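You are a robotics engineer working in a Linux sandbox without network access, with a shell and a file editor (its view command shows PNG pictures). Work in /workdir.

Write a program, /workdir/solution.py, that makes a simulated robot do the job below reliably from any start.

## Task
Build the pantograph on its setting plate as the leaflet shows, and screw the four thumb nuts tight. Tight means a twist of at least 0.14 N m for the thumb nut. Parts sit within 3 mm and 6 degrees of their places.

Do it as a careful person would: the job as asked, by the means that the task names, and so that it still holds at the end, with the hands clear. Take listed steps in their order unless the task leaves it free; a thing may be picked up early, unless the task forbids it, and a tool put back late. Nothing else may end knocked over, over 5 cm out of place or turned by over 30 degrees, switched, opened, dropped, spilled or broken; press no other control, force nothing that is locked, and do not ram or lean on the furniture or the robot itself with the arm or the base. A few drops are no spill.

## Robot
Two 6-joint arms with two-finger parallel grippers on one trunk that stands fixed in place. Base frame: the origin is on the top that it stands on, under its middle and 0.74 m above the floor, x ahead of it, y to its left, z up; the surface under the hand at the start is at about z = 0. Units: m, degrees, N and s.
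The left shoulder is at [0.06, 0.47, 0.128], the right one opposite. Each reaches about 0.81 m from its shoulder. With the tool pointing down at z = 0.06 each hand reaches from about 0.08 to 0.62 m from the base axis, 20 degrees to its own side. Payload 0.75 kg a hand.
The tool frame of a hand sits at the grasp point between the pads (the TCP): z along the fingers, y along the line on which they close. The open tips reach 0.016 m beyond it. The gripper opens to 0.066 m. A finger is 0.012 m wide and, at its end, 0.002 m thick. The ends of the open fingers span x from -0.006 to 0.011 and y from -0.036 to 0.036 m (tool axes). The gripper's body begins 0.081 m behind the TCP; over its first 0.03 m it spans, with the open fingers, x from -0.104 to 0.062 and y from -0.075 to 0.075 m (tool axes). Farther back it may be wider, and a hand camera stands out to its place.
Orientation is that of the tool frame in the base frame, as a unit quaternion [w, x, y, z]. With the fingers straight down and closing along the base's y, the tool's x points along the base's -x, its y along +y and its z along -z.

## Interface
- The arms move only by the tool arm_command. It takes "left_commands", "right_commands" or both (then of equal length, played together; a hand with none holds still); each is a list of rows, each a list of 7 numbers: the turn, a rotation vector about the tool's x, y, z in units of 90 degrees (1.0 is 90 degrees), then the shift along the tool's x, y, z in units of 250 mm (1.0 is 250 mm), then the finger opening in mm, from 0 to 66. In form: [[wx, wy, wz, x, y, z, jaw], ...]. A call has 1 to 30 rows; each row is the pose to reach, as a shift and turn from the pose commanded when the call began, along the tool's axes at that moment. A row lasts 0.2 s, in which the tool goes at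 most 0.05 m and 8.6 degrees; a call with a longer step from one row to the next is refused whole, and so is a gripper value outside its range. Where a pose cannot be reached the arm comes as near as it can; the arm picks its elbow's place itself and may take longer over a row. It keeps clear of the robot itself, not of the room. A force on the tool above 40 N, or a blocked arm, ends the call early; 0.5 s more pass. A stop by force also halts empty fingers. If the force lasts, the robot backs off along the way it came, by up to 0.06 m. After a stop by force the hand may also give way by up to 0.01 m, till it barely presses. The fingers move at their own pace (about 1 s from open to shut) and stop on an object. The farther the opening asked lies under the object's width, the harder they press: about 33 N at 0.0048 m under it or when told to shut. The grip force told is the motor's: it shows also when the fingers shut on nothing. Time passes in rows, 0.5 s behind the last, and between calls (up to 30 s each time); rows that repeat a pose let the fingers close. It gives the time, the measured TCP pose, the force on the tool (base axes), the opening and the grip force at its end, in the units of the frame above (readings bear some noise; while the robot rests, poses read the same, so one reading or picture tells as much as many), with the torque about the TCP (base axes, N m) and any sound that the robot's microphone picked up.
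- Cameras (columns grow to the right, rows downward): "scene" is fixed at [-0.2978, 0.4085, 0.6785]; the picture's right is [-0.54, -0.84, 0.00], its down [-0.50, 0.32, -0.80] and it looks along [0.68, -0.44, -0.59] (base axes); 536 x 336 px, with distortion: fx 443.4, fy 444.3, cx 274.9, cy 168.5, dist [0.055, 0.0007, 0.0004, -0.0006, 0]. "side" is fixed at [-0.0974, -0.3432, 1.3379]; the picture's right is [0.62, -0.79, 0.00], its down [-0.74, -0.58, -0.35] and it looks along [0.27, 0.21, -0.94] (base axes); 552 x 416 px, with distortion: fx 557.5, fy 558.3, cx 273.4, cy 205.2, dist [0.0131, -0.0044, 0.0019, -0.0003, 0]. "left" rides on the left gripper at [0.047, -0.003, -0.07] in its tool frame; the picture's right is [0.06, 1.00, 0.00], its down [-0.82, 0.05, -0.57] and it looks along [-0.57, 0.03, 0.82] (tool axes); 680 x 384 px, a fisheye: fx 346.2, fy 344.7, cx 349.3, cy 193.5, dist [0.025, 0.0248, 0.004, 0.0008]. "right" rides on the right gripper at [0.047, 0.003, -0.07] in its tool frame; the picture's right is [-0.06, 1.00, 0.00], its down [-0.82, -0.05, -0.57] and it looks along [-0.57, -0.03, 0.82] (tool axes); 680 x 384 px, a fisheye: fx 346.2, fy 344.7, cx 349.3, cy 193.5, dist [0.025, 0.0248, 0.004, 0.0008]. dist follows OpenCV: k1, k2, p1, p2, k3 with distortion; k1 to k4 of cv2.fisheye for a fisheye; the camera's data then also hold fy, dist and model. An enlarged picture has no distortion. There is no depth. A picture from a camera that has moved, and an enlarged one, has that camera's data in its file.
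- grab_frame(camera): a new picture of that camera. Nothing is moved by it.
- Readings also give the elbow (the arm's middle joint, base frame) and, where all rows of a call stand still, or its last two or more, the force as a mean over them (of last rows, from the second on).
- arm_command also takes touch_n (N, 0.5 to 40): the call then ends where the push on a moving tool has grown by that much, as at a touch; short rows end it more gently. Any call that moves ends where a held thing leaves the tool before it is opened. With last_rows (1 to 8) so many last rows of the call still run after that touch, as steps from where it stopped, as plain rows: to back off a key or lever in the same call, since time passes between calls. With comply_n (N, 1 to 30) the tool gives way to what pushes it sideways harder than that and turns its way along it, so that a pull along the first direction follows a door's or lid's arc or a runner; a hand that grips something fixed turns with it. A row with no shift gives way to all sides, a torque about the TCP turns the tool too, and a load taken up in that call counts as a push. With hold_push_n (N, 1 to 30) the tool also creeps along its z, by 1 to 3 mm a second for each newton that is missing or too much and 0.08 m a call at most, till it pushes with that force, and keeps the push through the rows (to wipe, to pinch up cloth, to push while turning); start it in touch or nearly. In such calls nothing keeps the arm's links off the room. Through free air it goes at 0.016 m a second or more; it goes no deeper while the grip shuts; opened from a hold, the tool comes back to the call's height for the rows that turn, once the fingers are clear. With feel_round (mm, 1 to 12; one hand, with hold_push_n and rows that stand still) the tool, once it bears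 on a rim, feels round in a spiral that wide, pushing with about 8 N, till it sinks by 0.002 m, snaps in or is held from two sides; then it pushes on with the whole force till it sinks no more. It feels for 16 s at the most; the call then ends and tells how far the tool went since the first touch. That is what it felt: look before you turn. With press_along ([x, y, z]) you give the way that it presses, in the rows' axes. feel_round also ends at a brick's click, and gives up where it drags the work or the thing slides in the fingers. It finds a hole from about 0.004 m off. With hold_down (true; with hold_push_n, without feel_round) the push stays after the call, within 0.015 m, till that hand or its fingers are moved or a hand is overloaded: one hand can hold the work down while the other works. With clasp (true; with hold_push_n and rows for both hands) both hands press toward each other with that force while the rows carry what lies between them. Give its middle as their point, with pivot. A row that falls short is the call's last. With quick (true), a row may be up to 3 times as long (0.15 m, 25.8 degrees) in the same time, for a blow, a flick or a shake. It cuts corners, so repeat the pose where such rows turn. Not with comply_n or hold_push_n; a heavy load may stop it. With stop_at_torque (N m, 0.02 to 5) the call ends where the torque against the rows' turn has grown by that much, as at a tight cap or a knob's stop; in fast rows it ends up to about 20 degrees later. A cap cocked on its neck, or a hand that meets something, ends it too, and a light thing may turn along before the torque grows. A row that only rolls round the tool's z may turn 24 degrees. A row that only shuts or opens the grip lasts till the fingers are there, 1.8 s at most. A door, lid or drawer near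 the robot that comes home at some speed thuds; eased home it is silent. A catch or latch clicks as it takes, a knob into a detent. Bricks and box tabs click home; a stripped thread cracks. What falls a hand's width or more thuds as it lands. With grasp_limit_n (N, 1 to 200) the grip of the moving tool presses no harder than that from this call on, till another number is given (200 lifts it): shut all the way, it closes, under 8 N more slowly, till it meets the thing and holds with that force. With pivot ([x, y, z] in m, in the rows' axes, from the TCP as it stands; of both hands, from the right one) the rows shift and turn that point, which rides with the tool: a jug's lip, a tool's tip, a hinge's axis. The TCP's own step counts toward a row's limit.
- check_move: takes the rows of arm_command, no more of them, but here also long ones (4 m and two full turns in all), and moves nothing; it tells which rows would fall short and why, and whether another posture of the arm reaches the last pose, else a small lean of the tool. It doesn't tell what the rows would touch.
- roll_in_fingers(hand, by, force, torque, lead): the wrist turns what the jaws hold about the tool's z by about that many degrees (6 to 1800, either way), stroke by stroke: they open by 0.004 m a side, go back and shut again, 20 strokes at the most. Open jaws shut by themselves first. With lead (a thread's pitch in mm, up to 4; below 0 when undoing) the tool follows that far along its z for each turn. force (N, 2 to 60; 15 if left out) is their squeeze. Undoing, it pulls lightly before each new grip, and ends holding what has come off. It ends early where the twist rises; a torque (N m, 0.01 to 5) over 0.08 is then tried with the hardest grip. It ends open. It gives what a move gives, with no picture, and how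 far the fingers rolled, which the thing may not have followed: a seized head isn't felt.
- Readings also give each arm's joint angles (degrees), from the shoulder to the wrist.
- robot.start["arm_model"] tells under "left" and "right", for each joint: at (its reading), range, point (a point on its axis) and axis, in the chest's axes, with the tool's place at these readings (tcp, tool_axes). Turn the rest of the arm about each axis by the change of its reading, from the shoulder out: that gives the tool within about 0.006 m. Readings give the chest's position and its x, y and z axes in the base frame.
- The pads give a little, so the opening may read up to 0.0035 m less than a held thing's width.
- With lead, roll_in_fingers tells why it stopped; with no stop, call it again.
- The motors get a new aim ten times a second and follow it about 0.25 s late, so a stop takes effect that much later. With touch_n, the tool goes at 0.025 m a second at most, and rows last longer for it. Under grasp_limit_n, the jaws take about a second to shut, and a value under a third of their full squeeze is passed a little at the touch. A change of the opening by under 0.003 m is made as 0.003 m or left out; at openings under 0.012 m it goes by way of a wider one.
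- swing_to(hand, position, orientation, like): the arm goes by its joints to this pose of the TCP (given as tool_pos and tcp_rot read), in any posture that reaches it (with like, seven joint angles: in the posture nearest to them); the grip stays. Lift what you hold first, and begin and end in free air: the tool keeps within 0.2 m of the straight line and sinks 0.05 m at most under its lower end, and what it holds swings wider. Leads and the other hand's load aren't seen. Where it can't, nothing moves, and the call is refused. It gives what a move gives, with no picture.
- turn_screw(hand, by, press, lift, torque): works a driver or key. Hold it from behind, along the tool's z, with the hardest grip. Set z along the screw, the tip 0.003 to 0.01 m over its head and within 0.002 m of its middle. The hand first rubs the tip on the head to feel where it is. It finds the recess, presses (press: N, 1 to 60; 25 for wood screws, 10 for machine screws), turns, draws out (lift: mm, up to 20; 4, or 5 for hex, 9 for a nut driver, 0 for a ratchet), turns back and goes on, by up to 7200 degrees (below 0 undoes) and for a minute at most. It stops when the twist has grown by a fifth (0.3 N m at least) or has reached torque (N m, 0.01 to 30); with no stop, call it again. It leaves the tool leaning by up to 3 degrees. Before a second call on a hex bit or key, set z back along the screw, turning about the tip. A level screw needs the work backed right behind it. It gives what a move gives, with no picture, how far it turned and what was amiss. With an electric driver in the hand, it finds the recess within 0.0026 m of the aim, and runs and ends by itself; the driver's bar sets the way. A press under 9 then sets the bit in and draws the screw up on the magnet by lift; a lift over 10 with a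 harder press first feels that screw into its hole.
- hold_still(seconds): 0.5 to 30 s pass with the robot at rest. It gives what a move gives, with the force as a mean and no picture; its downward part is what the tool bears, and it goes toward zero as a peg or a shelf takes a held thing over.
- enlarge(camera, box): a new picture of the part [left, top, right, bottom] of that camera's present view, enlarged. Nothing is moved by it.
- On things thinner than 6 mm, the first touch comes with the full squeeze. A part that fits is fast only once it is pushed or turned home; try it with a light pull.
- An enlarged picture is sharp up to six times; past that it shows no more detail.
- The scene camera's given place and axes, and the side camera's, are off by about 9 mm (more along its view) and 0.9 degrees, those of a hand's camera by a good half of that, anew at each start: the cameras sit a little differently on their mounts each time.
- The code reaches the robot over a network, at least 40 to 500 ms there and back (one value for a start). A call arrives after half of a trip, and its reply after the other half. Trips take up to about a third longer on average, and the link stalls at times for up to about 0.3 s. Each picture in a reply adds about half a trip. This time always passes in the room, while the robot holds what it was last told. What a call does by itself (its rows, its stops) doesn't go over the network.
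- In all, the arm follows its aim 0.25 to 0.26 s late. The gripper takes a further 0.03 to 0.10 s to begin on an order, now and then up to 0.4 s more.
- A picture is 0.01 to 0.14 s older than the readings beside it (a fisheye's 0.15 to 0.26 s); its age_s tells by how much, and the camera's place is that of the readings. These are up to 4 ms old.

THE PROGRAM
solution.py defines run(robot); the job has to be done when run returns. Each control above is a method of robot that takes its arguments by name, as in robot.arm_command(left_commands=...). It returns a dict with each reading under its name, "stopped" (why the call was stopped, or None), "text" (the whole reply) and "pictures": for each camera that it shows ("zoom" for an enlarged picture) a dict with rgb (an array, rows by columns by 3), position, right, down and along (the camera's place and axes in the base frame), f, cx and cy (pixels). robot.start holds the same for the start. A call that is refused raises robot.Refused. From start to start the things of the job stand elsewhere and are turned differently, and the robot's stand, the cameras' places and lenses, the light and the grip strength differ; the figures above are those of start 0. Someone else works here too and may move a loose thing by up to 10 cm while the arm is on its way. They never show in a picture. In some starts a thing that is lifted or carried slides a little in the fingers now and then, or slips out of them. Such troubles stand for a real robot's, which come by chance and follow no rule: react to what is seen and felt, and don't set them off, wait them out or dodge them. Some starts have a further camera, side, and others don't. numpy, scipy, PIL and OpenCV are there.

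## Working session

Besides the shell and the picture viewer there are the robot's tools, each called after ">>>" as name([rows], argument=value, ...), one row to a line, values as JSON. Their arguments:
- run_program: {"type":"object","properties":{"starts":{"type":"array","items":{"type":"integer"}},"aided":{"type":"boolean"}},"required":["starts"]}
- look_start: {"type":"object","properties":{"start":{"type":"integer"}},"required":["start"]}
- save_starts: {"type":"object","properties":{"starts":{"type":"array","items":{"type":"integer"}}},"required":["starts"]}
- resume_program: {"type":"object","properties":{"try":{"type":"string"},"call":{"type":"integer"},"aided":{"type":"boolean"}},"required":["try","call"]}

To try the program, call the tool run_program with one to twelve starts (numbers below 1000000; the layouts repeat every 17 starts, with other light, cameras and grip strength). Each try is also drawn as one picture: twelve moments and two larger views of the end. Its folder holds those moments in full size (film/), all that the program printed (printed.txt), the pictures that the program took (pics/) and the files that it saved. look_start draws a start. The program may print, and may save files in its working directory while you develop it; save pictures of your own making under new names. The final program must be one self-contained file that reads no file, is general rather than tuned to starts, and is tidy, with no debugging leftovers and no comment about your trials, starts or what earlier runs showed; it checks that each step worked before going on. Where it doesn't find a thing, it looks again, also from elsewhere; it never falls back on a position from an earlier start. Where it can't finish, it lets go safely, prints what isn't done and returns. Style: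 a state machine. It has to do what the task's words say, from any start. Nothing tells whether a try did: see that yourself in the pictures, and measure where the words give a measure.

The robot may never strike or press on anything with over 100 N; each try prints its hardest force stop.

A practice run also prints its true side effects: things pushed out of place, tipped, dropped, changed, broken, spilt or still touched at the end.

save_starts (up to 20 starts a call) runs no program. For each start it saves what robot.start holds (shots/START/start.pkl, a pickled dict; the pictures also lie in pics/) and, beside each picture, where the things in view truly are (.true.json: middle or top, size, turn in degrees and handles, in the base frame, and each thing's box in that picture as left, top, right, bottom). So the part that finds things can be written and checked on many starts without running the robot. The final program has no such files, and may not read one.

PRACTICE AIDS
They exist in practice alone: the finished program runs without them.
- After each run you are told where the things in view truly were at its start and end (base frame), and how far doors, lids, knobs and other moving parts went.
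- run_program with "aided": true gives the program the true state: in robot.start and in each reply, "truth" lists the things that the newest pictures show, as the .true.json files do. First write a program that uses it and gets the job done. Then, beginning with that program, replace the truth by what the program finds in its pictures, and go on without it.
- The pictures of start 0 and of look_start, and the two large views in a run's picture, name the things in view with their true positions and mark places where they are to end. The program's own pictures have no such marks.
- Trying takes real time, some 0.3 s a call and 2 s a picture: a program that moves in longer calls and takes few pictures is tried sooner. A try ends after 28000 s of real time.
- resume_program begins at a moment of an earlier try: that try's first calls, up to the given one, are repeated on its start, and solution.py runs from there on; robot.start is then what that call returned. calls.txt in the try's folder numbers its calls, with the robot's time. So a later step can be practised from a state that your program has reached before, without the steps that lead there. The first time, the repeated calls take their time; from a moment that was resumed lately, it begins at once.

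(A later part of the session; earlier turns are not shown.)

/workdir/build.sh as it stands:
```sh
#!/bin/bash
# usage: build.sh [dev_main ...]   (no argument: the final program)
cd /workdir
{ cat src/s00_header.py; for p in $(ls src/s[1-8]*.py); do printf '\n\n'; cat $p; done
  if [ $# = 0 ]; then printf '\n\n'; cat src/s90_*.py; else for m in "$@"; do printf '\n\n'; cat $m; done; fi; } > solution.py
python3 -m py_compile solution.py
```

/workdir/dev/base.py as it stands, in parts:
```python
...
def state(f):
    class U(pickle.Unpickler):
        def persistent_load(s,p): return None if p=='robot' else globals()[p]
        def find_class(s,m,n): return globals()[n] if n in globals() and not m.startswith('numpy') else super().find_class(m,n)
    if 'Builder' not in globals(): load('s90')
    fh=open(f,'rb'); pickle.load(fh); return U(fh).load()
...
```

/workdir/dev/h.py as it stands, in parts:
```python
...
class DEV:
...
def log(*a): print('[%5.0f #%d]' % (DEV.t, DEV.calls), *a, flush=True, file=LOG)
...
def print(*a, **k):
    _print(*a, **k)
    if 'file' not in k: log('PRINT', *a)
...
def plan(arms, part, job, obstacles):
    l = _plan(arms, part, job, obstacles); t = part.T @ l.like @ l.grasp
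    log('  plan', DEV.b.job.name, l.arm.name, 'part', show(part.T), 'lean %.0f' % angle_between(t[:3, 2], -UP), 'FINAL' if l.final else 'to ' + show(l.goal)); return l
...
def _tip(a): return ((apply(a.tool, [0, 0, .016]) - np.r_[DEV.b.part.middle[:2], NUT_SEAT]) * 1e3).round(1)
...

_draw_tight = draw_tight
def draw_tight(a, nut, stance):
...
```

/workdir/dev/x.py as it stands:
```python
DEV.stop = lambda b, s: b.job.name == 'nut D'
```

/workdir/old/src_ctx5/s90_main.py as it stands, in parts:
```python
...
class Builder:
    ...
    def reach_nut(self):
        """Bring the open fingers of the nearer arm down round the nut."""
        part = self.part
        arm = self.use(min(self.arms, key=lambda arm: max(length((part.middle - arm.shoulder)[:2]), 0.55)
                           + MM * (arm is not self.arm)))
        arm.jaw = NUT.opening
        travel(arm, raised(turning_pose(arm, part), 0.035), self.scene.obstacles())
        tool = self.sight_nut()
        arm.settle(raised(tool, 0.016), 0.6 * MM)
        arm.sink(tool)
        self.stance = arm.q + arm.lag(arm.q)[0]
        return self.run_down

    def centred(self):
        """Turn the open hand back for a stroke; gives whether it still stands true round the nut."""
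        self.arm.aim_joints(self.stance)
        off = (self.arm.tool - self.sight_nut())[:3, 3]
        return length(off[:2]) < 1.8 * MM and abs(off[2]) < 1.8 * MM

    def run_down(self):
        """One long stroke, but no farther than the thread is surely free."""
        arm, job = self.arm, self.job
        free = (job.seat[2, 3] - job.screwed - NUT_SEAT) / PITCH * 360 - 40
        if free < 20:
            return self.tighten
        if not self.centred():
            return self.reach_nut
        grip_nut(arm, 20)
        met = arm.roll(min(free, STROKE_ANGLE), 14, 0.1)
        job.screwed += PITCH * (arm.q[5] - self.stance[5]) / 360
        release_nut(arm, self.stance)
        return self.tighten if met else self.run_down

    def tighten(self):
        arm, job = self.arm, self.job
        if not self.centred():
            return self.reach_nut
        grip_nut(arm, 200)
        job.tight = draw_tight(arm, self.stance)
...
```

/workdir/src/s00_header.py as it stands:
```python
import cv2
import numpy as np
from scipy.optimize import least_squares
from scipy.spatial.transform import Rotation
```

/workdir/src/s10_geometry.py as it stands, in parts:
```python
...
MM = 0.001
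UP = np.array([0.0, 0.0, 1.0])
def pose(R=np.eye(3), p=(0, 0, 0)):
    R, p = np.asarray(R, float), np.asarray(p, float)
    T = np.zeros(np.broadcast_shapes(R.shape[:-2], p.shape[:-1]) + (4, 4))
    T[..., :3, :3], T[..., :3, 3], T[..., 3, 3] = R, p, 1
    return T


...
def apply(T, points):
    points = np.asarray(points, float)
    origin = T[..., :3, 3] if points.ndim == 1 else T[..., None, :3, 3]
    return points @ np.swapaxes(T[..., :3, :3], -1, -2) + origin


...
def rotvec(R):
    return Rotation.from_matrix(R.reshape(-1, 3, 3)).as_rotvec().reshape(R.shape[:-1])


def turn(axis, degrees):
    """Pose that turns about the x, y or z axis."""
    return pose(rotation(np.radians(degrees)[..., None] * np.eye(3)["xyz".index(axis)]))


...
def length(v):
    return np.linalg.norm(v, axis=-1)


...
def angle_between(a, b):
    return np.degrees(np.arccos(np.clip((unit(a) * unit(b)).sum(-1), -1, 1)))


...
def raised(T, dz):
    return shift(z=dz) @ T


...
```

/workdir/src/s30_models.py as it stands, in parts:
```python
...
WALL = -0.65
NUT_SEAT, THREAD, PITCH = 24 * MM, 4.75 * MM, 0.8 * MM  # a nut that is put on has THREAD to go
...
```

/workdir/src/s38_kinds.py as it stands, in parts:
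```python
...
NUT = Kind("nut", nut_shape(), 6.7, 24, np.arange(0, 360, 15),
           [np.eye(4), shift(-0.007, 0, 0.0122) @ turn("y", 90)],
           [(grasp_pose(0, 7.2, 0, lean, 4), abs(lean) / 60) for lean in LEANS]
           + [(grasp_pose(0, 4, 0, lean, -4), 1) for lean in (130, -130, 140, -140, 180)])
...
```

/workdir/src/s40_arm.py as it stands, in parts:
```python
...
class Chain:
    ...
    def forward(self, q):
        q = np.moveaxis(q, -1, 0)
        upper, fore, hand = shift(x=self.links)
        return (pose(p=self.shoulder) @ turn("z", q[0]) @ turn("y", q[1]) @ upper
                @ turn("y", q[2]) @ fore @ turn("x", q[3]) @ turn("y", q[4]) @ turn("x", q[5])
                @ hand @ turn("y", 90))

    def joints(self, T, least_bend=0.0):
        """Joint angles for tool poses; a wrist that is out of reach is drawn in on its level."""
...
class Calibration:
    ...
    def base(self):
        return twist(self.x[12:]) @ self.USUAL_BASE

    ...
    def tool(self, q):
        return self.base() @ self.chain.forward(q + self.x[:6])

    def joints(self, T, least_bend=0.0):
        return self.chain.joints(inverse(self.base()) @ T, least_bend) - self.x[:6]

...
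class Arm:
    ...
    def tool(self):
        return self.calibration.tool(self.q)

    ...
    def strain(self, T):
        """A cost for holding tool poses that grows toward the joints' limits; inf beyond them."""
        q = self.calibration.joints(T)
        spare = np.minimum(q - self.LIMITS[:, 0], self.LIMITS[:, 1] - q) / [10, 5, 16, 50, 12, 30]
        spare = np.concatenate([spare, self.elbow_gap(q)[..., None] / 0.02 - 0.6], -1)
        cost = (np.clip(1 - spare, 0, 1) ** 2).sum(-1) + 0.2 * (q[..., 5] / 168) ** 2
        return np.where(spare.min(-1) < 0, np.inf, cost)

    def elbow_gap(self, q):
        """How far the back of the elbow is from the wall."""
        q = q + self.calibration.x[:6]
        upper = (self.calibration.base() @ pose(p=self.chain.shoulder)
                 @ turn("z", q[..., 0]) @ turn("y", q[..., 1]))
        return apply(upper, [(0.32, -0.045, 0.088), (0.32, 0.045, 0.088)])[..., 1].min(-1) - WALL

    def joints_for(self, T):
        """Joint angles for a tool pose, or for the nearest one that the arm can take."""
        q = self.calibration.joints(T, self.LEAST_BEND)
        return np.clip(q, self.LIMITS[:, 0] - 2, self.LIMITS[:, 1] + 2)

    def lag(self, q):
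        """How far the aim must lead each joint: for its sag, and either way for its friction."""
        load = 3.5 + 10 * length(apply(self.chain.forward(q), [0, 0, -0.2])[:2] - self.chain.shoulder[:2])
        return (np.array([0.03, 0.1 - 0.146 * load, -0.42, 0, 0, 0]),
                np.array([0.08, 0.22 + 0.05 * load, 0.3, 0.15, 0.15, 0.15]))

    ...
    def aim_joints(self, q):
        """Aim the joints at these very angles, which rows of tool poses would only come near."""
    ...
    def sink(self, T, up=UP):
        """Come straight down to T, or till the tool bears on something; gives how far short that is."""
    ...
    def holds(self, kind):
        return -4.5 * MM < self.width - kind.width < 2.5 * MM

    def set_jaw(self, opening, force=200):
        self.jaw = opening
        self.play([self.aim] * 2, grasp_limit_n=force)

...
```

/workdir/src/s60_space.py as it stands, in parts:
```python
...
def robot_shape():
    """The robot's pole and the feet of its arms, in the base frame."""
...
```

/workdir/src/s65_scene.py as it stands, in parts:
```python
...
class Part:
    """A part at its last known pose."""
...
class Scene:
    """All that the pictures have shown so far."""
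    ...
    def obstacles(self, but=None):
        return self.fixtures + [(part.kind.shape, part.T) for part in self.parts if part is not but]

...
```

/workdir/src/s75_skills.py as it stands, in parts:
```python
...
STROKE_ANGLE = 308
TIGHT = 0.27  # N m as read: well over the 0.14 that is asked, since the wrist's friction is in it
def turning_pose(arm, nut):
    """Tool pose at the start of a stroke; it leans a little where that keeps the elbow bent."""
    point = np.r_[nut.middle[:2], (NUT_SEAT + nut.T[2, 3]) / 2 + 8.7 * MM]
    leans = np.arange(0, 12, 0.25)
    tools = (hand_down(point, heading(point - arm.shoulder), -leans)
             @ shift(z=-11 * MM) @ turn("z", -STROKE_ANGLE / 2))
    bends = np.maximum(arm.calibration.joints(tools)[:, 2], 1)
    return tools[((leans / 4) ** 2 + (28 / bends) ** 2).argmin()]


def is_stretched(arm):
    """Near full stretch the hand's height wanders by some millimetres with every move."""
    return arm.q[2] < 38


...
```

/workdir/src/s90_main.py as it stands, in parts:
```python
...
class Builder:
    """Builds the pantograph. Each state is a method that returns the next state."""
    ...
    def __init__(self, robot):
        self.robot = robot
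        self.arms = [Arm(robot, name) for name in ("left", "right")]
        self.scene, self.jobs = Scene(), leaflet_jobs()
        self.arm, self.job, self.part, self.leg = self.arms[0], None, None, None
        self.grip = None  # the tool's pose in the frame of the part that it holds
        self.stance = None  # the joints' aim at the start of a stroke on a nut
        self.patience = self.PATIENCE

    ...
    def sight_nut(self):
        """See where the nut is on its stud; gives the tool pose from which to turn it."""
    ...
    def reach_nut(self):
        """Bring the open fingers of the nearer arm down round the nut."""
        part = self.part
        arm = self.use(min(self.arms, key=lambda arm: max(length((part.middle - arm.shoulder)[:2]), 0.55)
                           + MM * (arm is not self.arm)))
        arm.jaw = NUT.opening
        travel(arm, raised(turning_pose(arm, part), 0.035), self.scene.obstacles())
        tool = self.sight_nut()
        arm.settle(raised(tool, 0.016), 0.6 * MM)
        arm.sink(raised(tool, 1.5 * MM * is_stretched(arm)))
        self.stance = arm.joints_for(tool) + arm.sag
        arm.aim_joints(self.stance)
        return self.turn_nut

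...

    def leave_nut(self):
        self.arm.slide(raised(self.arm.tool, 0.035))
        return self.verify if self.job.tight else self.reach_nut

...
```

```bash
cd /workdir; cat > dev/ed.py <<'E'
def sub(f,a,b,n=1):
    import glob
    f=glob.glob(f'/workdir/src/{f}*.py')[0] if '/' not in f and f[0]=='s' and f[1].isdigit() else f
    s=open(f).read(); assert s.count(a)>=1,(f,a); assert n==0 or s.count(a)==n,(f,a,s.count(a)); open(f,'w').write(s.replace(a,b))
def between(f,a,b,new):
    import glob
    f=glob.glob(f'/workdir/src/{f}*.py')[0] if '/' not in f else f
    s=open(f).read(); i=s.index(a); j=s.index(b,i+1) if b else len(s); open(f,'w').write(s[:i]+new+s[j:])
E
python3 - <<'E'
exec(open('/workdir/dev/ed.py').read())
between('s75','def is_stretched(',None,'''def tip_height(tool):
    return apply(tool, [0, 0, 0.016])[2]


def grips_well(arm, nut):
    """Whether the pads have the nut's rim, with their tips clear of the bar under it."""
    return arm.holds(NUT) and NUT_SEAT + 1.8 * MM < tip_height(arm.tool) < nut.T[2, 3] + 6.3 * MM


class Stance:
    """An arm that stands over a nut and moves only its shoulder and its roll, and so stays centred."""

    def __init__(self, arm):
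        self.arm, self.q = arm, arm.q + arm.sag

    def aim(self, dip=0.0, roll=None):
        roll = self.arm.q[5] if roll is None else roll
        self.arm.aim_joints(np.r_[self.q[0], self.q[1] + dip, self.q[2:5], roll])

    def bear_down(self, roll=None):
        """Weigh lightly on the gripped nut, so that its post stays in the pocket."""
        self.aim(self.arm.lag(self.q)[1][1] + 0.3, roll)

    def turn_back(self, height):
        """Roll the open hand back. Near full stretch its height wanders, so it goes over the top."""
        arm = self.arm
        if arm.q[2] > 38 and abs(tip_height(arm.tool) - height) < 1.3 * MM:
            return self.aim(0, self.q[5])
        self.aim(-2.2)
        self.aim(-2.2, self.q[5])
        dip = arm.q[1] + arm.sag[1] + arm.lag(self.q)[1][1] - self.q[1]
        while (over := tip_height(arm.tool) - height) > 1 * MM and dip < 2.5:
            dip += np.degrees(max(0.6 * over, 1.5 * MM) / length(arm.tool[:3, 3] - arm.shoulder))
            self.aim(dip, self.q[5])
        self.q[1] = arm.q[1] + arm.sag[1]
        self.aim()

    def draw_tight(self, nut):
        """Turn the gripped nut in small steps; gives whether it came tight before it began to slip."""
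        arm = self.arm
        place, roll = arm.tool[:2, 3], arm.q[5]
        while roll < STROKE_ANGLE / 2 and length(arm.tool[:2, 3] - place) < 2.5 * MM:
            roll += np.clip((TIGHT - arm.twist) / 0.02, 2.5, 12)
            self.bear_down(roll)
            if not grips_well(arm, nut):
                break
            if arm.twist > TIGHT:
                return True
        return False
''')
between('s90','''        arm.sink(raised(tool, 1.5 * MM * is_stretched(arm)))''','    def leave_nut','''        arm.sink(tool)
        self.stance = Stance(arm)
        self.stance.aim()
        return self.turn_nut

    def turn_nut(self):
        """One stroke: a long one while the thread is surely free, after that a careful one."""
        arm, job, nut, stance = self.arm, self.job, self.part, self.stance
        free = 0 if job.met else (THREAD - job.screwed) / PITCH * 360 - 40
        arm.set_jaw(0, 20 if free > 20 else 200)
        stance.bear_down()
        angle = arm.q[5]
        if grips_well(arm, nut) and free > 20:
            job.met = arm.roll(min(free, STROKE_ANGLE), 14, 0.1)
        elif grips_well(arm, nut):
            job.met, job.tight = False, stance.draw_tight(nut)
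        job.screwed = THREAD if job.tight else min(job.screwed + PITCH * (arm.q[5] - angle) / 360, THREAD)
        stance.aim()
        arm.set_jaw(NUT.opening)
        return self.leave_nut if job.tight else self.turn_back

    def turn_back(self):
        """Make ready for the next stroke, and see that the hand still stands true round the nut."""
        self.part.T[2, 3] = NUT_SEAT + THREAD - self.job.screwed
        self.stance.turn_back(tip_height(turning_pose(self.arm, self.part)))
        centred = length((self.arm.tool - self.sight_nut())[:2, 3]) < 1.8 * MM
        return self.turn_nut if centred else self.leave_nut

''')
sub('s90',"self.stance = None  # the joints' aim at the start of a stroke on a nut","self.stance = None")
between('dev/h.py','_draw_tight = draw_tight',None,'''_draw_tight, _aim = Stance.draw_tight, Stance.aim
def draw_tight(s, nut):
    a = s.arm; out = []; t0 = _tip(a); j = a.q[5]
    def f(s, *k): _aim(s, *k); out.append('%.0f:%.2f/%.1f' % (a.q[5] - j, a.twist, _tip(a)[2]))
    Stance.aim = f
    try: r = _draw_tight(s, nut)
    finally: Stance.aim = aim; log('  draw', t0, '->', _tip(a), 'w %.1f' % (a.width * 1e3), ' '.join(out[-9:]))
    return r
DEV.heights = []
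def aim(s, *k):
    h = _tip(s.arm)[2]; _aim(s, *k); DEV.heights += ['(%.1f)' % h] * ('%.1f' % h not in DEV.heights[-1:]) + ['%.1f' % _tip(s.arm)[2]]
Stance.draw_tight, Stance.aim = draw_tight, aim
_turn_nut = Builder.turn_nut
def turn_nut(b):
    a = b.arm; t0 = _tip(a); DEV.heights.append('|'); r = _turn_nut(b)
    log('  stroke', ' '.join(DEV.heights), t0[:2], 'lean %.1f j2 %.0f' % (angle_between(a.tool[:3, 2], -UP), a.q[2]), 'screwed %.2f' % (b.job.screwed * 1e3)); DEV.heights = []; return r
Builder.turn_nut = turn_nut
''')
E
./build.sh src/s90_main.py dev/h.py dev/x.py
```

```text
(no output)
```

>>> resume_program(try="032_start3", call=542)

```text
start 3: the program ran to its end; ended at 1042 s after 148 calls; force stops 0; side effects: none; picture: runs/038_start3/film.png
truly, at the start (base frame, m): long bar middle [0.324, 0.316, 0.035], turned 3.0 degrees; short bar middle [0.328, 0.221, 0.035], turned 3.0 degrees; pencil bar middle [0.314, 0.268, 0.043], turned 3.0 degrees; short bar middle [0.322, 0.364, 0.035], turned 3.0 degrees; joint post middle [0.435, -0.392, 0.028], turned 90.0 degrees; joint post middle [0.199, -0.061, 0.028], turned 101.0 degrees; joint post middle [0.368, -0.337, 0.028], turned 115.0 degrees; joint post middle [0.419, -0.27, 0.028], turned 174.0 degrees; thumb nut middle [0.295, -0.384, 0.015], turned -36.0 degrees; thumb nut middle [0.158, -0.3, 0.006], turned 147.0 degrees; thumb nut middle [0.509, -0.264, 0.008], turned -67.0 degrees; thumb nut middle [0.354, -0.45, 0.006], turned 159.0 degrees; setting plate middle [0.338, -0.013, 0.026], turned -87.0 degrees; pantograph board middle [0.338, -0.013, 0.016], turned -87.0 degrees; pantograph leaflet middle [0.604, 0.007, 0.133], turned -87.0 degrees
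truly, at the end (base frame, m): long bar middle [0.334, 0.061, 0.035], turned -40.0 degrees; short bar middle [0.297, -0.053, 0.034], turned -39.0 degrees; pencil bar middle [0.34, -0.088, 0.05], turned -136.0 degrees; short bar middle [0.294, 0.021, 0.041], turned -135.0 degrees; joint post middle [0.254, -0.017, 0.034], turned -178.0 degrees; joint post middle [0.421, -0.01, 0.034], turned 90.0 degrees; joint post middle [0.335, 0.061, 0.034], turned -178.0 degrees; joint post middle [0.341, -0.089, 0.034], turned -178.0 degrees; thumb nut middle [0.341, -0.089, 0.051], turned 2.0 degrees; thumb nut middle [0.421, -0.01, 0.051], turned 128.0 degrees; thumb nut middle [0.509, -0.264, 0.008], turned -67.0 degrees; thumb nut middle [0.354, -0.45, 0.006], turned 159.0 degrees; setting plate middle [0.338, -0.014, 0.026], turned -88.0 degrees; pantograph board middle [0.338, -0.013, 0.016], turned -87.0 degrees; pantograph leaflet middle [0.604, 0.007, 0.133], turned -87.0 degrees
Not done: nut D, nut A
```

```bash
cd /workdir; ./lg "" 170 | grep -E "roll|stroke|draw|PRINT|plate at|SOUND|reach_nut"
```

```text
[ 828 #542] restored /workdir/runs/037_start3/state_0542_reach_nut.pkl key (0, 0.2)
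[ 828 #542] reach_nut nut B right w 65.9
[ 857 #558] roll [-0.3 -0.1 5.9] -> [0.1 0.2 2.2] by 307 w 22.9 21.8 g 15.2 Mz -0.02 0.03 
[ 859 #560] stroke (4.6) 4.5 | (6.9) 5.9 (2.2) 2.6 [-0.4 -0.8] lean 1.7 j2 24 screwed 0.68
[ 874 #571] stroke (-0.7) 17.8 20.3 10.4 8.6 4.7 9.0 | (12.7) 12.0 14.2 [0.5 0.7] lean 2.5 j2 24 screwed 0.68
[ 887 #580] roll [0.1 0.6 6.5] -> [ 0.1 -0.8 5.3] by 308 w 21.8 21.8 g 17.6 Mz 0.01 0.03 
[ 889 #582] stroke (10.0) 23.0 23.8 15.2 6.0 7.0 | (6.6) 6.5 (5.3) 5.1 [-0.3 -0.3] lean 2.3 j2 24 screwed 1.37
[ 908 #593] roll [1.4 0.9 9.1] -> [0.7 0.7 7.4] by 308 w 21.8 21.8 g 16.3 Mz 0.01 0.03 
[ 910 #595] stroke (8.4) 18.3 21.5 12.7 7.0 7.0 5.0 9.1 | (10.6) 9.1 (7.4) 9.2 [ 0.5 -0.6] lean 2.2 j2 24 screwed 2.05
[ 928 #606] roll [0.1 0.7 7.5] -> [-0. -0.3 5.5] by 308 w 22.6 21.8 g 15.9 Mz 0.01 0.01 
[ 930 #608] stroke (7.0) 20.0 23.1 12.9 9.1 7.7 5.9 5.5 | (7.8) 7.5 (5.5) 9.2 [-0.5 0.3] lean 2.5 j2 24 screwed 2.73
[ 947 #617] roll [0.6 0.8 7.1] -> [0.3 0.8 5.6] by 308 w 22.2 21.8 g 16.2 Mz 0.0 0.02 
[ 949 #619] stroke (9.3) 16.5 22.9 13.9 4.8 6.9 | (7.4) 7.1 (5.6) 5.7 [-0.2 -0.5] lean 2.1 j2 23 screwed 3.42
[ 967 #629] roll [-0.3 -0.2 3.9] -> [ 0.5 -1. 1.9] by 308 w 22.9 21.8 g 14.4 Mz 0.02 0.05 
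[ 969 #631] stroke (5.7) 18.3 21.2 11.3 6.0 3.9 4.2 | (5.1) 3.9 (1.9) 2.0 [-0.7 -0.6] lean 1.6 j2 23 screwed 4.10
[ 983 #641] stroke (2.3) 14.2 19.6 11.0 2.6 3.1 | (2.5) -1.3 -0.5 [ 0.1 -1.2] lean 1.5 j2 24 screwed 4.10
[ 994 #652] stroke (-1.0) 9.8 10.8 8.7 5.8 -0.0 0.8 | (0.9) 0.7 0.7 [-0.7 -0.5] lean 1.6 j2 24 screwed 4.10
[ 1006 #661] roll [-0.8 0.4 2.5] -> [ 0.3 -0.2 1.7] by 252 w 21.8 21.8 g 17.2 Mz 0.02 0.02 
[ 1009 #663] stroke (0.7) 11.5 11.5 8.7 4.1 5.0 | (3.2) 2.5 (1.7) 3.3 [-0.2 -0.3] lean 1.7 j2 24 screwed 4.66
[ 1030 #682] draw [-0.4 -0.4 5.1] -> [-0.4 0.6 3.7] w 21.8 19:0.19/4.7 23:0.18/4.5 27:0.20/4.5 31:0.19/4.5 35:0.11/4.5 44:0.06/4.2 53:0.25/4.1 56:0.26/3.8 58:0.29/3.
[ 1032 #684] stroke (1.2) 12.8 19.7 10.2 7.4 2.7 5.0 | (5.5) 5.1 (3.7) 4.4 [-0.3 -1. ] lean 1.9 j2 24 screwed 4.75
[ 1036 #687] plate at seat [-1. -0.75 -0.02] [ 0.02 -0.03 -0.34]
[ 1041 #690] plate at seat [-0.67 -0.39 0.04] [-0.01 0. -0.13]
[ 1041 #690] PRINT Not done: nut D, nut A
```

```bash
cd /workdir; python3 - <<'E'
exec(open('/workdir/dev/ed.py').read())
sub('s75','''def grips_well(arm, nut):
    """Whether the pads have the nut's rim, with their tips clear of the bar under it."""
    return arm.holds(NUT) and NUT_SEAT + 1.8 * MM < tip_height(arm.tool) < nut.T[2, 3] + 6.3 * MM''','''def grips_well(arm, nut, clear=3 * MM):
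    """Whether the pads have the nut's rim, with their tips clear of the bar under it."""
    return arm.holds(NUT) and NUT_SEAT + clear < tip_height(arm.tool) < nut.T[2, 3] + 7 * MM''')
sub('s75','if not grips_well(arm, nut):','if not grips_well(arm, nut, 1.5 * MM):')
sub('s75','/ 2 + 8.7 * MM]','/ 2 + 9.8 * MM]')
E
cat > dev/a21.py <<'E'
exec(open('/workdir/dev/base.py').read())
def fix(b):
    b.scene.__dict__ = {**Scene().__dict__, **b.scene.__dict__}
    b.scene.fixtures[1]=(robot_shape(),b.scene.fixtures[1][1])
    for p in b.scene.parts: p.__dict__ = {**Part(p.kind, p.T).__dict__, **p.__dict__}
    return b
def show(T): return '%s %s' % ((T[:3, 3] * 1e3).round(0), np.degrees(rotvec(T[:3, :3])).round(0))
if __name__=='__main__':
  for f in sys.argv[1:]:
    b=fix(state(f)); p=b.part
    for i in range(3):
        t=time.time(); l=plan(b.arms,p,b.place,b.scene.obstacles(p)); tool=p.T@l.like@l.grasp
        print(show(p.T),l.arm.name,'lean %.0f'%angle_between(tool[:3,2],-UP),l.arm.calibration.joints(tool).round(0),'FINAL' if l.final else show(l.goal),'%.1fs'%(time.time()-t))
        if l.final: break
        p.T=l.goal
E
python3 dev/a21.py runs/032_start4/state_0159_recover.pkl runs/032_start4/state_0167_recover.pkl runs/032_start1/state_1028_pick.pkl runs/032_start1/state_0457_pick.pkl; ls runs/032_start1/state_045*
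```

```text
[-166. -203.  -10.] [-83. -42.  42.] left lean 40 [-89. -26.  44.  38.  55. 112.] [-190. -240.  -21.] [ 0.  0. 30.] 1.4s
[-190. -240.  -21.] [ 0.  0. 30.] right lean 0 [ 68. -80. 123.   0.  47.  38.] FINAL 0.0s
[-165. -203.  -10.] [-28. -87. -28.] left lean 40 [-89. -26.  44.  38.  55. 112.] [-190. -240.  -21.] [ 0.  0. 30.] 1.4s
[-190. -240.  -21.] [ 0.  0. 30.] right lean 0 [ 68. -80. 123.   0.  47.  38.] FINAL 0.0s
[-155. -352.  -16.] [-48. -21. 126.] right lean 22 [ 54. -87. 136. -10.  62.  42.] FINAL 0.1s
[-13. 282.  11.] [ 0.  0. -0.] left lean 0 [-34. -64.  96.  -3.  58. 146.] [-250. -100.  -13.] [ 1. -4. 45.] 2.5s
[-250. -100.  -13.] [ 1. -4. 45.] right lean 4 [  84.  -65.  103.   -6.   49. -136.] FINAL 0.0s
runs/032_start1/state_0453_choose.pkl
runs/032_start1/state_0453_inspect.pkl
runs/032_start1/state_0457_pick.pkl
```

```bash
cd /workdir; python3 - <<'E'
exec(open('/workdir/dev/ed.py').read())
between('s40','    def elbow_gap(','    def joints_for','''    def link_gap(self, q):
        """How far the back of the elbow is from the wall, or the arm from the camera pole."""
        q = q + self.calibration.x[:6]
        upper = pose(p=self.chain.shoulder) @ turn("z", q[..., 0]) @ turn("y", q[..., 1])
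        elbow = apply(self.calibration.base() @ upper, [(0.32, -0.045, 0.088), (0.32, 0.045, 0.088)])
        line = np.linspace(self.chain.shoulder, apply(self.chain.forward(q), [0, 0, -0.2]), 30)
        return np.minimum(elbow[..., 1].min(-1) - WALL, length(line[..., :2]).min(0) - 0.06)

''')
sub('s40','elbow_gap','link_gap'); sub('s60','elbow_gap','link_gap')
E
python3 dev/a21.py runs/032_start4/state_0159_recover.pkl runs/032_start4/state_0167_recover.pkl
cat > dev/x.py <<'E'
_reach = Builder.reach_nut
def reach_nut(b):
    if b.job.name == 'nut B': return _reach(b)
    b.job.done = True; return b.choose
Builder.reach_nut = reach_nut
E
./build.sh src/s90_main.py dev/h.py dev/x.py
```

```text
[-166. -203.  -10.] [-83. -42.  42.] right lean 40 [ 90. -57. 102. -33.  75. -38.] [-110. -200.  -12.] [ 0.  0. 30.] 1.4s
[-110. -200.  -12.] [ 0.  0. 30.] right lean 0 [ 59. -70. 107.   0.  53.  28.] FINAL 0.0s
[-165. -203.  -10.] [-28. -87. -28.] right lean 40 [ 90. -57. 102. -33.  75. -38.] [-110. -200.  -12.] [ 0.  0. 30.] 1.4s
[-110. -200.  -12.] [ 0.  0. 30.] right lean 0 [ 59. -70. 107.   0.  53.  28.] FINAL 0.0s
```

>>> run_program(starts=[4,5,10,13])

```text
start 4: the program ran to its end; ended at 1004 s after 689 calls; force stops 0; side effects: none; picture: runs/039_start4/film.png
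truly, at the start (base frame, m): long bar middle [0.345, 0.355, 0.035], turned 0.0 degrees; short bar middle [0.345, 0.26, 0.035], turned 0.0 degrees; pencil bar middle [0.333, 0.307, 0.043], turned 0.0 degrees; short bar middle [0.345, 0.403, 0.035], turned 0.0 degrees; joint post middle [0.483, -0.381, 0.028], turned 151.0 degrees; joint post middle [0.167, -0.167, 0.011], turned 178.0 degrees; joint post middle [0.168, -0.111, 0.011], turned 73.0 degrees; joint post middle [0.293, -0.374, 0.028], turned -71.0 degrees; thumb nut middle [0.19, -0.329, 0.01], turned 129.0 degrees; thumb nut middle [0.19, -0.28, 0.009], turned -120.0 degrees; thumb nut middle [0.483, -0.288, 0.015], turned -22.0 degrees; thumb nut middle [0.398, -0.384, 0.015], turned -176.0 degrees; setting plate middle [0.347, 0.025, 0.026], turned -90.0 degrees; pantograph board middle [0.347, 0.025, 0.016], turned -90.0 degrees; pantograph leaflet middle [0.618, 0.02, 0.133], turned -90.0 degrees
truly, at the end (base frame, m): long bar middle [0.346, 0.1, 0.035], turned -42.0 degrees; short bar middle [0.305, -0.012, 0.034], turned -41.0 degrees; pencil bar middle [0.347, -0.05, 0.05], turned -138.0 degrees; short bar middle [0.305, 0.063, 0.041], turned -138.0 degrees; joint post middle [0.347, 0.1, 0.034], turned -90.0 degrees; joint post middle [0.347, -0.05, 0.034], turned -90.0 degrees; joint post middle [0.263, 0.025, 0.034], turned -90.0 degrees; joint post middle [0.43, 0.026, 0.034], turned -2.0 degrees; thumb nut middle [0.347, 0.1, 0.056], turned 67.0 degrees; thumb nut middle [0.263, 0.025, 0.056], turned 156.0 degrees; thumb nut middle [0.347, -0.05, 0.056], turned 5.0 degrees; thumb nut middle [0.43, 0.026, 0.051], turned -127.0 degrees
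The pantograph is built and its nuts are tight.

start 5: the program ran to its end; ended at 1283 s after 679 calls; force stops 0; side effects: none; picture: runs/039_start5/film.png
truly, at the start (base frame, m): long bar middle [0.322, 0.366, 0.035], turned 1.0 degrees; short bar middle [0.324, 0.271, 0.035], turned 1.0 degrees; pencil bar middle [0.311, 0.318, 0.043], turned 1.0 degrees; short bar middle [0.322, 0.414, 0.035], turned 1.0 degrees; joint post middle [0.248, -0.178, 0.028], turned -77.0 degrees; joint post middle [0.398, -0.335, 0.028], turned -31.0 degrees; joint post middle [0.449, -0.222, 0.028], turned 44.0 degrees; joint post middle [0.323, -0.401, 0.011], turned 108.0 degrees; thumb nut middle [0.137, -0.314, 0.006], turned -23.0 degrees; thumb nut middle [0.089, -0.244, 0.006], turned 56.0 degrees; thumb nut middle [0.403, -0.218, 0.015], turned -63.0 degrees; thumb nut middle [0.452, -0.318, 0.015], turned -94.0 degrees; setting plate middle [0.327, 0.036, 0.026], turned -89.0 degrees; pantograph board middle [0.327, 0.036, 0.016], turned -89.0 degrees; pantograph leaflet middle [0.605, 0.04, 0.133], turned -89.0 degrees
truly, at the end (base frame, m): long bar middle [0.327, 0.111, 0.035], turned -41.0 degrees; short bar middle [0.286, -0.002, 0.034], turned -41.0 degrees; pencil bar middle [0.328, -0.039, 0.05], turned -138.0 degrees; short bar middle [0.286, 0.073, 0.041], turned -137.0 degrees; joint post middle [0.327, 0.111, 0.034], turned 1.0 degrees; joint post middle [0.329, -0.039, 0.034], turned 1.0 degrees; joint post middle [0.411, 0.037, 0.034], turned 89.0 degrees; joint post middle [0.245, 0.035, 0.034], turned 0.0 degrees; thumb nut middle [0.327, 0.111, 0.056], turned -127.0 degrees; thumb nut middle [0.245, 0.035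, 0.056], turned 40.0 degrees; thumb nut middle [0.329, -0.039, 0.056], turned -53.0 degrees; thumb nut middle [0.411, 0.037, 0.051], turned -45.0 degrees
The pantograph is built and its nuts are tight.

start 10: the program ran to its end; ended at 1440 s after 1149 calls; force stops 0; side effects: none; picture: runs/039_start10/film.png
truly, at the start (base frame, m): long bar middle [0.373, 0.336, 0.035], turned -5.0 degrees; short bar middle [0.365, 0.241, 0.035], turned -5.0 degrees; pencil bar middle [0.434, 0.275, 0.041], turned -5.0 degrees; short bar middle [0.378, 0.384, 0.035], turned -5.0 degrees; joint post middle [0.249, -0.425, 0.011], turned 10.0 degrees; joint post middle [0.252, -0.188, 0.028], turned -133.0 degrees; joint post middle [0.428, -0.402, 0.028], turned 95.0 degrees; joint post middle [0.453, -0.356, 0.028], turned -25.0 degrees; thumb nut middle [0.133, -0.3, 0.006], turned 21.0 degrees; thumb nut middle [0.217, -0.289, 0.015], turned 75.0 degrees; thumb nut middle [0.171, -0.142, 0.01], turned -63.0 degrees; thumb nut middle [0.183, -0.2, 0.015], turned 153.0 degrees; setting plate middle [0.343, 0.007, 0.026], turned -95.0 degrees; pantograph board middle [0.343, 0.007, 0.016], turned -95.0 degrees; pantograph leaflet middle [0.61, -0.005, 0.133], turned -94.0 degrees
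truly, at the end (base frame, m): long bar middle [0.351, 0.08, 0.035], turned -47.0 degrees; short bar middle [0.299, -0.027, 0.035], turned -48.0 degrees; pencil bar middle [0.336, -0.068, 0.05], turned -144.0 degrees; short bar middle [0.306, 0.047, 0.042], turned -144.0 degrees; joint post middle [0.337, -0.068, 0.034], turned 85.0 degrees; joint post middle [0.427, -0.001, 0.034], turned -97.0 degrees; joint post middle [0.351, 0.081, 0.034], turned 175.0 degrees; joint post middle [0.261, 0.015, 0.034], turned -5.0 degrees; thumb nut middle [0.133, -0.3, 0.006], turned 21.0 degrees; thumb nut middle [0.427, -0.001, 0.051], turned 46.0 degrees; thumb nut middle [0.17, -0.143, 0.009], turned -62.0 degrees; thumb nut middle [0.337, -0.068, 0.056], turned 135.0 degrees
turn_back: the nut is not seen on its stud
reach_nut: the nut is not seen on its stud
Not done: nut B, nut D, nut A

start 13: the program ran to its end; ended at 704 s after 440 calls; force stops 0; side effects: none; picture: runs/039_start13/film.png
truly, at the start (base frame, m): long bar middle [0.365, 0.305, 0.035], turned -3.0 degrees; short bar middle [0.361, 0.21, 0.035], turned -3.0 degrees; pencil bar middle [0.313, 0.26, 0.043], turned -7.0 degrees; short bar middle [0.368, 0.353, 0.035], turned -3.0 degrees; joint post middle [0.176, -0.193, 0.024], turned 39.0 degrees; joint post middle [0.514, -0.367, 0.011], turned -67.0 degrees; joint post middle [0.384, -0.237, 0.028], turned -73.0 degrees; joint post middle [0.458, -0.419, 0.028], turned 70.0 degrees; thumb nut middle [0.257, -0.274, 0.015], turned -169.0 degrees; thumb nut middle [0.186, -0.283, 0.015], turned 115.0 degrees; thumb nut middle [0.314, -0.258, 0.015], turned -57.0 degrees; thumb nut middle [0.366, -0.447, 0.011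], turned -7.0 degrees; setting plate middle [0.348, -0.024, 0.026], turned -93.0 degrees; pantograph board middle [0.348, -0.024, 0.016], turned -93.0 degrees; pantograph leaflet middle [0.622, -0.075, 0.133], turned -91.0 degrees
truly, at the end (base frame, m): long bar middle [0.365, 0.305, 0.035], turned -3.0 degrees; short bar middle [0.36, 0.21, 0.035], turned -3.0 degrees; pencil bar middle [0.313, 0.26, 0.043], turned -7.0 degrees; short bar middle [0.368, 0.353, 0.035], turned -3.0 degrees; joint post middle [0.345, -0.099, 0.034], turned -3.0 degrees; joint post middle [0.514, -0.367, 0.011], turned -67.0 degrees; joint post middle [0.431, -0.029, 0.034], turned -93.0 degrees; joint post middle [0.352, 0.05, 0.034], turned 177.0 degrees; thumb nut middle [0.257, -0.274, 0.015], turned -169.0 degrees; thumb nut middle [0.186, -0.283, 0.015], turned 115.0 degrees; thumb nut middle [0.314, -0.258, 0.015], turned -57.0 degrees; thumb nut middle [0.366, -0.447, 0.011], turned -7.0 degrees
inspect: no way to take the post to its place
inspect: no way to take the post to its place
inspect: no way to take the post to its place
inspect: no way to take the post to its place
inspect: no way to take the post to its place
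inspect: no way to take the post to its place
inspect: no way to take the post to its place
inspect: no way to take the post to its place
inspect: no way to take the post to its place
inspect: no way to take the post to its place
inspect: no way to take the post to its place
inspect: no way to take the post to its place
inspect: no way to take the post to its place
inspect: no way to take the post to its place
inspect: no way to take the post to its place
inspect: no way to take the post to its place
inspect: no way to take the post to its place
inspect: no way to take the post to its place
inspect: no way to take the post to its place
inspect: no way to take the post to its place
inspect: no way to take the post to its place
inspect: no way to take the post to its place
inspect: no way to take the post to its place
inspect: no way to take the post to its place
inspect: no way to take the post to its place
inspect: no way to take the post to its place
inspect: no way to take the post to its place
inspect: no way to take the post to its place
inspect: no way to take the post to its place
inspect: no way to take the post to its place
inspect: no way to take the post to its place
inspect: no way to take the post to its place
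inspect: no way to take the post to its place
Not done: post D, long bar, short bar D-C, short bar A-D, pencil bar, nut C, nut B, nut D, nut A
```

```bash
cd /workdir; ./sm
```

```text
== 039_start10
#0 : find_plate survey#48
#64 post B: I.77 r5 P Ss V.75
#98 post A: I.79 r20 P Sss V.69
#143 post C: I.74 r40 P.62 down I.77 r0 P Ss V.76
#211 post D: I.75 r0 P.61 Ss V.78
#244 long bar: I.95 l0 P Ss V.90
#290 short bar D-C: I.90 l0 P Ss V.83
#324 short bar A-D: search#324 I.00 search#342 I.51 search#371 I.88 l1 P Ss V.89
#425 pencil bar: I.87 l19 P Ss V.78
#473 nut C: I.92 r0 P Ss V.85 R
#511 nut B: I.95 r10 P Ss V.88 R. R. R. R. R.(240:0.05) R. R. R..55 R. R.(75:0.09) R..47 <#836 turn_back: the nut is not seen on its stud> V.90 R. R. R. R.(117:0.06) R. R. R. R. R.(224:0.01)...(50:0.19) R. R.41 <#1145 reach_nut: the nut is not seen on its stud> retire <#1149 Not done: nut B, nut D, nut A> END 1440s
== 039_start13
#0 : find_plate survey#48
#80 post B: I.85 r0 P Ss V.68
#115 post A: I.70 r5 P Ss V.83
#148 post C: I.81 <#155 inspect: no way to take the post to its place> I.82 <#163 inspect: no way to take the post to its place> I.78 r28 P.64 Ss V.74
#198 post D: I.81 <#204 inspect: no way to take the post to its place> I.79 <#211 inspect: no way to take the post to its place> I.78 <#218 inspect: no way to take the post to its place> I.79 <#226 inspect: no way to take the post to its place> I.76 <#234 inspect: no way to take the post to its place> I.76 <#242 inspect: no way to take the post to its place> I.73 <#250 inspect: no way to take the post to its place> I
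== 039_start4
#0 : find_plate survey#49
#65 post B: I.78 r20 P Ss V.66
#100 post A: I.82 r20 P Ss V.77
#141 post C: I.79 r50 P Ss V.69
#179 post D: I.70 r30 P down I.68 l50 P Ss V.74
#250 long bar: I.92 l0 P Ss V.94
#289 short bar D-C: I.90 l0 P Ss V.98
#331 short bar A-D: I.89 l1 P Ss V.72
#368 pencil bar: I.92 l26 P Ss V.88
#409 nut C: I.93 r0 P Ss V.86 R
#445 nut B: I.98 r20 P Ss V.90 R........(76:0.28) V.92
#600 nut D: I.87 r40 P Ss V.74 R
#641 nut A: I.89 r5 P Ss V.84 R retire <#689 The pantograph is built and its nuts are tight.> END 1004s
== 039_start5
#0 : find_plate survey#49
#64 post B: I.79 r20 P Sssss V.76
#133 post A: I.80 r20 P Ss V.76
#169 post C: I.77 r0 P Ss V.71
#202 post D: I.72 r40 P Ss V.76
#236 long bar: I.98 l0 P Ss V.93
#280 short bar D-C: I.98 l0 P Ss V.93
#318 short bar A-D: I.90 l0 P Ss V.85
#357 pencil bar: I.94 l5 P Ss V.89
#398 nut C: I.89 r0 P Ss V.85 R
#436 nut B: I.97 r20 P Ss V.84 R........(83:0.30) V.81
#593 nut D: I.94 r0 P Ss V.88 R
#636 nut A: I.91 r20 P Ss V.71 R retire <#679 The pantograph is built and its nuts are tight.> END 1283s
```

```bash
cd /workdir; ./lg 039_start10 200 | awk '/reach_nut nut B/{f=1} f' | grep -E "roll|stroke|draw|PRINT|plate at|SOUND|refit" | sed -E 's/^\[ *[0-9]+ /[/; s/Mz.*//; s/\] \[[^]]*\]$/]/' | head -64
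```

```text
[#550] refit nut sup 0.83 n 93 moved [ 1.72 -7.62 -0.15]
[#559] roll [0.1 1.3 4.8] -> [ 2.9 7.1 -1. ] by 263 MET w 21.6 21.4 g 22.3 
[#561] stroke (6.1) 5.8 | (5.8) 4.8 (-1.0) 0.5 [-0.5 1.2] lean 3.2 j2 22 screwed 0.59
[#568] refit nut sup 0.79 n 84 moved [-0.88 6.92 0.43]
[#571] refit nut sup 0.81 n 93 moved [ 0.76 -4.27 -0.07]
[#588] stroke (0.3) 14.0 23.1 13.9 9.9 6.2 6.4 (2.8) 5.1 | (1.1) 1.0 1.0 [-0.5 1.4] lean 3.5 j2 23 screwed 0.59
[#595] refit nut sup 0.80 n 93 moved [-1.09 3.49 0.01]
[#598] refit nut sup 0.83 n 93 moved [ 0.98 -5.28 -0.11]
[#611] stroke (1.2) 12.6 13.0 11.6 8.9 6.3 6.7 (4.5) 5.5 | (1.8) 1.7 4.2 [0. 0.5] lean 3.5 j2 22 screwed 0.59
[#618] refit nut sup 0.88 n 90 moved [-0.94 5.38 0.06]
[#621] refit nut sup 0.84 n 93 moved [ 0.66 -4.07 -0.02]
[#633] stroke (1.5) 16.3 16.4 13.9 10.2 6.2 2.3 (6.1) 8.2 | (3.3) 3.0 3.3 [0. 1.] lean 3.4 j2 23 screwed 0.59
[#639] refit nut sup 0.73 n 93 moved [-1.03 4.88 0.35]
[#642] refit nut sup 0.81 n 93 moved [ 0.73 -4.58 -0.05]
[#675] draw [1. 0.8 4.1] -> [2.2 4.1 0.9] w 21.9 153:0.05/2.5 165:0.01/2.5 176:0.06/2.2 187:0.06/2.0 197:0.07/1.9 208:0.08/1.8 217:0.03/1.6 229:0.06/1.7 240:0.05/0.9
[#677] stroke (1.4) 17.7 19.7 16.6 6.7 7.0 (2.9) 4.8 | (4.9) 4.1 (0.9) 0.9 [-0.1 1.3] lean 2.9 j2 22 screwed 1.12
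[#683] refit nut sup 0.69 n 93 moved [-0.17 4.55 0.35]
[#686] refit nut sup 0.76 n 93 moved [ 1.29 -4.81 -0.05]
[#697] stroke (1.0) 15.1 18.4 16.1 6.7 8.1 (2.4) 1.6 | (3.4) 1.3 1.6 [-0.5 1.5] lean 3.2 j2 22 screwed 1.12
[#705] refit nut sup 0.80 n 93 moved [-0.95 3.78 0.16]
[#708] refit nut sup 0.81 n 93 moved [ 0.34 -5.14 -0.2 ]
[#725] stroke (2.9) 14.3 14.3 12.6 8.5 8.9 6.7 10.0 (4.4) 5.6 | (3.0) 2.8 2.8 [0.7 0.9] lean 3.7 j2 22 screwed 1.12
[#732] refit nut sup 0.78 n 90 moved [-0.54 5.38 0.32]
[#735] refit nut sup 0.78 n 93 moved [ 0.67 -4.5 -0.07]
[#750] stroke (1.3) 18.2 18.2 14.3 8.8 7.3 6.8 (4.3) 2.9 | (2.7) 2.4 2.6 [0.7 0.6] lean 3.6 j2 22 screwed 1.12
[#756] refit nut sup 0.55 n 89 moved [-1.27 5.49 0.27]
[#759] refit nut sup 0.82 n 93 moved [ 0.91 -5.04 -0.21]
[#771] roll [0.1 1. 3.3] -> [3.5 5.3 0.9] by 271 MET w 21.9 22.1 g 21.9 
[#773] stroke (2.4) 16.7 18.4 13.2 7.6 10.4 (6.4) 5.9 | (3.4) 3.3 (0.9) 1.0 [-0.2 1. ] lean 3.0 j2 22 screwed 1.72
[#781] refit nut sup 0.82 n 93 moved [0.02 3.54 0.28]
[#784] refit nut sup 0.74 n 93 moved [ 0.28 -2.33 -0. ]
[#801] draw [ 1.2 -0.2 7.7] -> [-1.4 0.6 6.6] w 21.9 11:0.03/7.7 23:0.02/7.6 35:0.07/7.3 46:0.06/7.3 56:0.09/7.2 65:0.06/6.9 75:0.09/6.6
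[#803] stroke (0.1) 20.3 24.1 11.4 11.7 10.1 2.5 6.7 (6.0) 7.6 | (7.8) 7.7 (6.6) 7.1 [0.4 0.9] lean 3.5 j2 22 screwed 1.89
[#811] refit nut sup 0.73 n 93 moved [-0.37 3.03 0.37]
[#814] refit nut sup 0.78 n 93 moved [ 0.98 -5.33 -0.08]
[#828] stroke (7.2) 19.1 21.1 17.6 11.6 8.0 2.1 3.3 (6.0) 8.6 | (8.6) 8.3 8.6 [0.6 1.1] lean 4.0 j2 21 screwed 1.89
[#836] refit nut sup 0.47 n 88 moved [-1.41 5.34 0.25]
[#836] PRINT turn_back: the nut is not seen on its stud
[#840] plate at seat [ 1.54 -0.78 0.31]
[#843] plate at seat [ 0.12 -0.22 0.1 ]
[#843] refit nut sup 0.90 n 186 moved [-0.58 -0.44 0.34]
[#847] refit nut sup 0.78 n 93 moved [ 1.68 -6.02 -0.11]
[#860] roll [1.1 1.5 5.2] -> [0.5 3.3 2.1] by 308 w 22.1 21.9 g 22.1 
[#862] stroke (7.0) 15.7 20.0 18.5 10.4 9.3 5.3 8.7 (3.9) 5.2 | (5.7) 5.2 (2.1) 1.9 [-0.1 2. ] lean 3.1 j2 22 screwed 2.57
[#869] refit nut sup 0.83 n 90 moved [-1.04 4.96 0.34]
[#872] refit nut sup 0.80 n 93 moved [ 1.47 -5.23 -0.12]
[#885] stroke (0.2) 14.9 20.2 16.4 7.3 6.1 7.5 (4.2) 5.2 | (1.5) 2.0 3.8 [-0.4 1.1] lean 3.7 j2 22 screwed 2.57
[#891] refit nut sup 0.82 n 88 moved [-1.04 5.81 0.4 ]
[#894] refit nut sup 0.76 n 93 moved [ 0.31 -3.38 0.02]
[#907] roll [1.1 0.3 4.5] -> [2.3 3.5 0.5] by 269 MET w 21.9 22.1 g 22.0 
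[#909] stroke (3.3) 18.3 18.3 15.2 4.5 1.2 (0.9) 5.0 | (5.3) 4.5 (0.5) 0.4 [-0.2 1.3] lean 3.4 j2 22 screwed 3.17
[#915] refit nut sup 0.79 n 93 moved [-0.15 3.09 0.35]
[#918] refit nut sup 0.70 n 93 moved [ 0.98 -4.47 -0.08]
[#940] draw [-0. 0.4 4.7] -> [-0.8 3. 2.7] w 21.9 34:0.08/4.6 44:0.11/4.5 52:0.02/4.2 64:0.09/4.1 73:0.08/4.2 83:0.04/4.0 94:0.05/3.6 106:0.05/2.8 117:0.06/2.7
[#942] stroke (6.5) 11.4 16.4 12.4 5.6 6.4 (3.4) 5.3 | (5.6) 4.7 (2.7) 6.1 [-0.4 1.3] lean 3.4 j2 21 screwed 3.43
[#949] refit nut sup 0.74 n 93 moved [-1.18 4.94 0.45]
[#952] refit nut sup 0.70 n 93 moved [ 0.81 -4.57 -0.06]
[#967] stroke (6.9) 14.0 17.3 15.9 8.5 3.6 4.4 (1.0) 3.2 | (1.3) 1.3 4.4 [-0.5 1. ] lean 3.6 j2 23 screwed 3.43
[#974] refit nut sup 0.76 n 93 moved [-1.12 4.36 0.37]
[#977] refit nut sup 0.68 n 93 moved [ 1.01 -3.93 -0.06]
[#987] stroke (1.1) 12.0 14.3 8.2 6.9 5.0 5.6 (4.3) 5.4 | (2.2) 1.5 3.6 [-0.5 1. ] lean 3.1 j2 22 screwed 3.43
[#993] refit nut sup 0.81 n 93 moved [-0.27 3.04 0.35]
[#996] refit nut sup 0.71 n 93 moved [ 0.62 -4.69 -0.1 ]
[#1008] roll [0.9 1.2 3.8] -> [-2.2 3.5 1.3] by 109 MET w 22.3 21.9 g 22.5 
```

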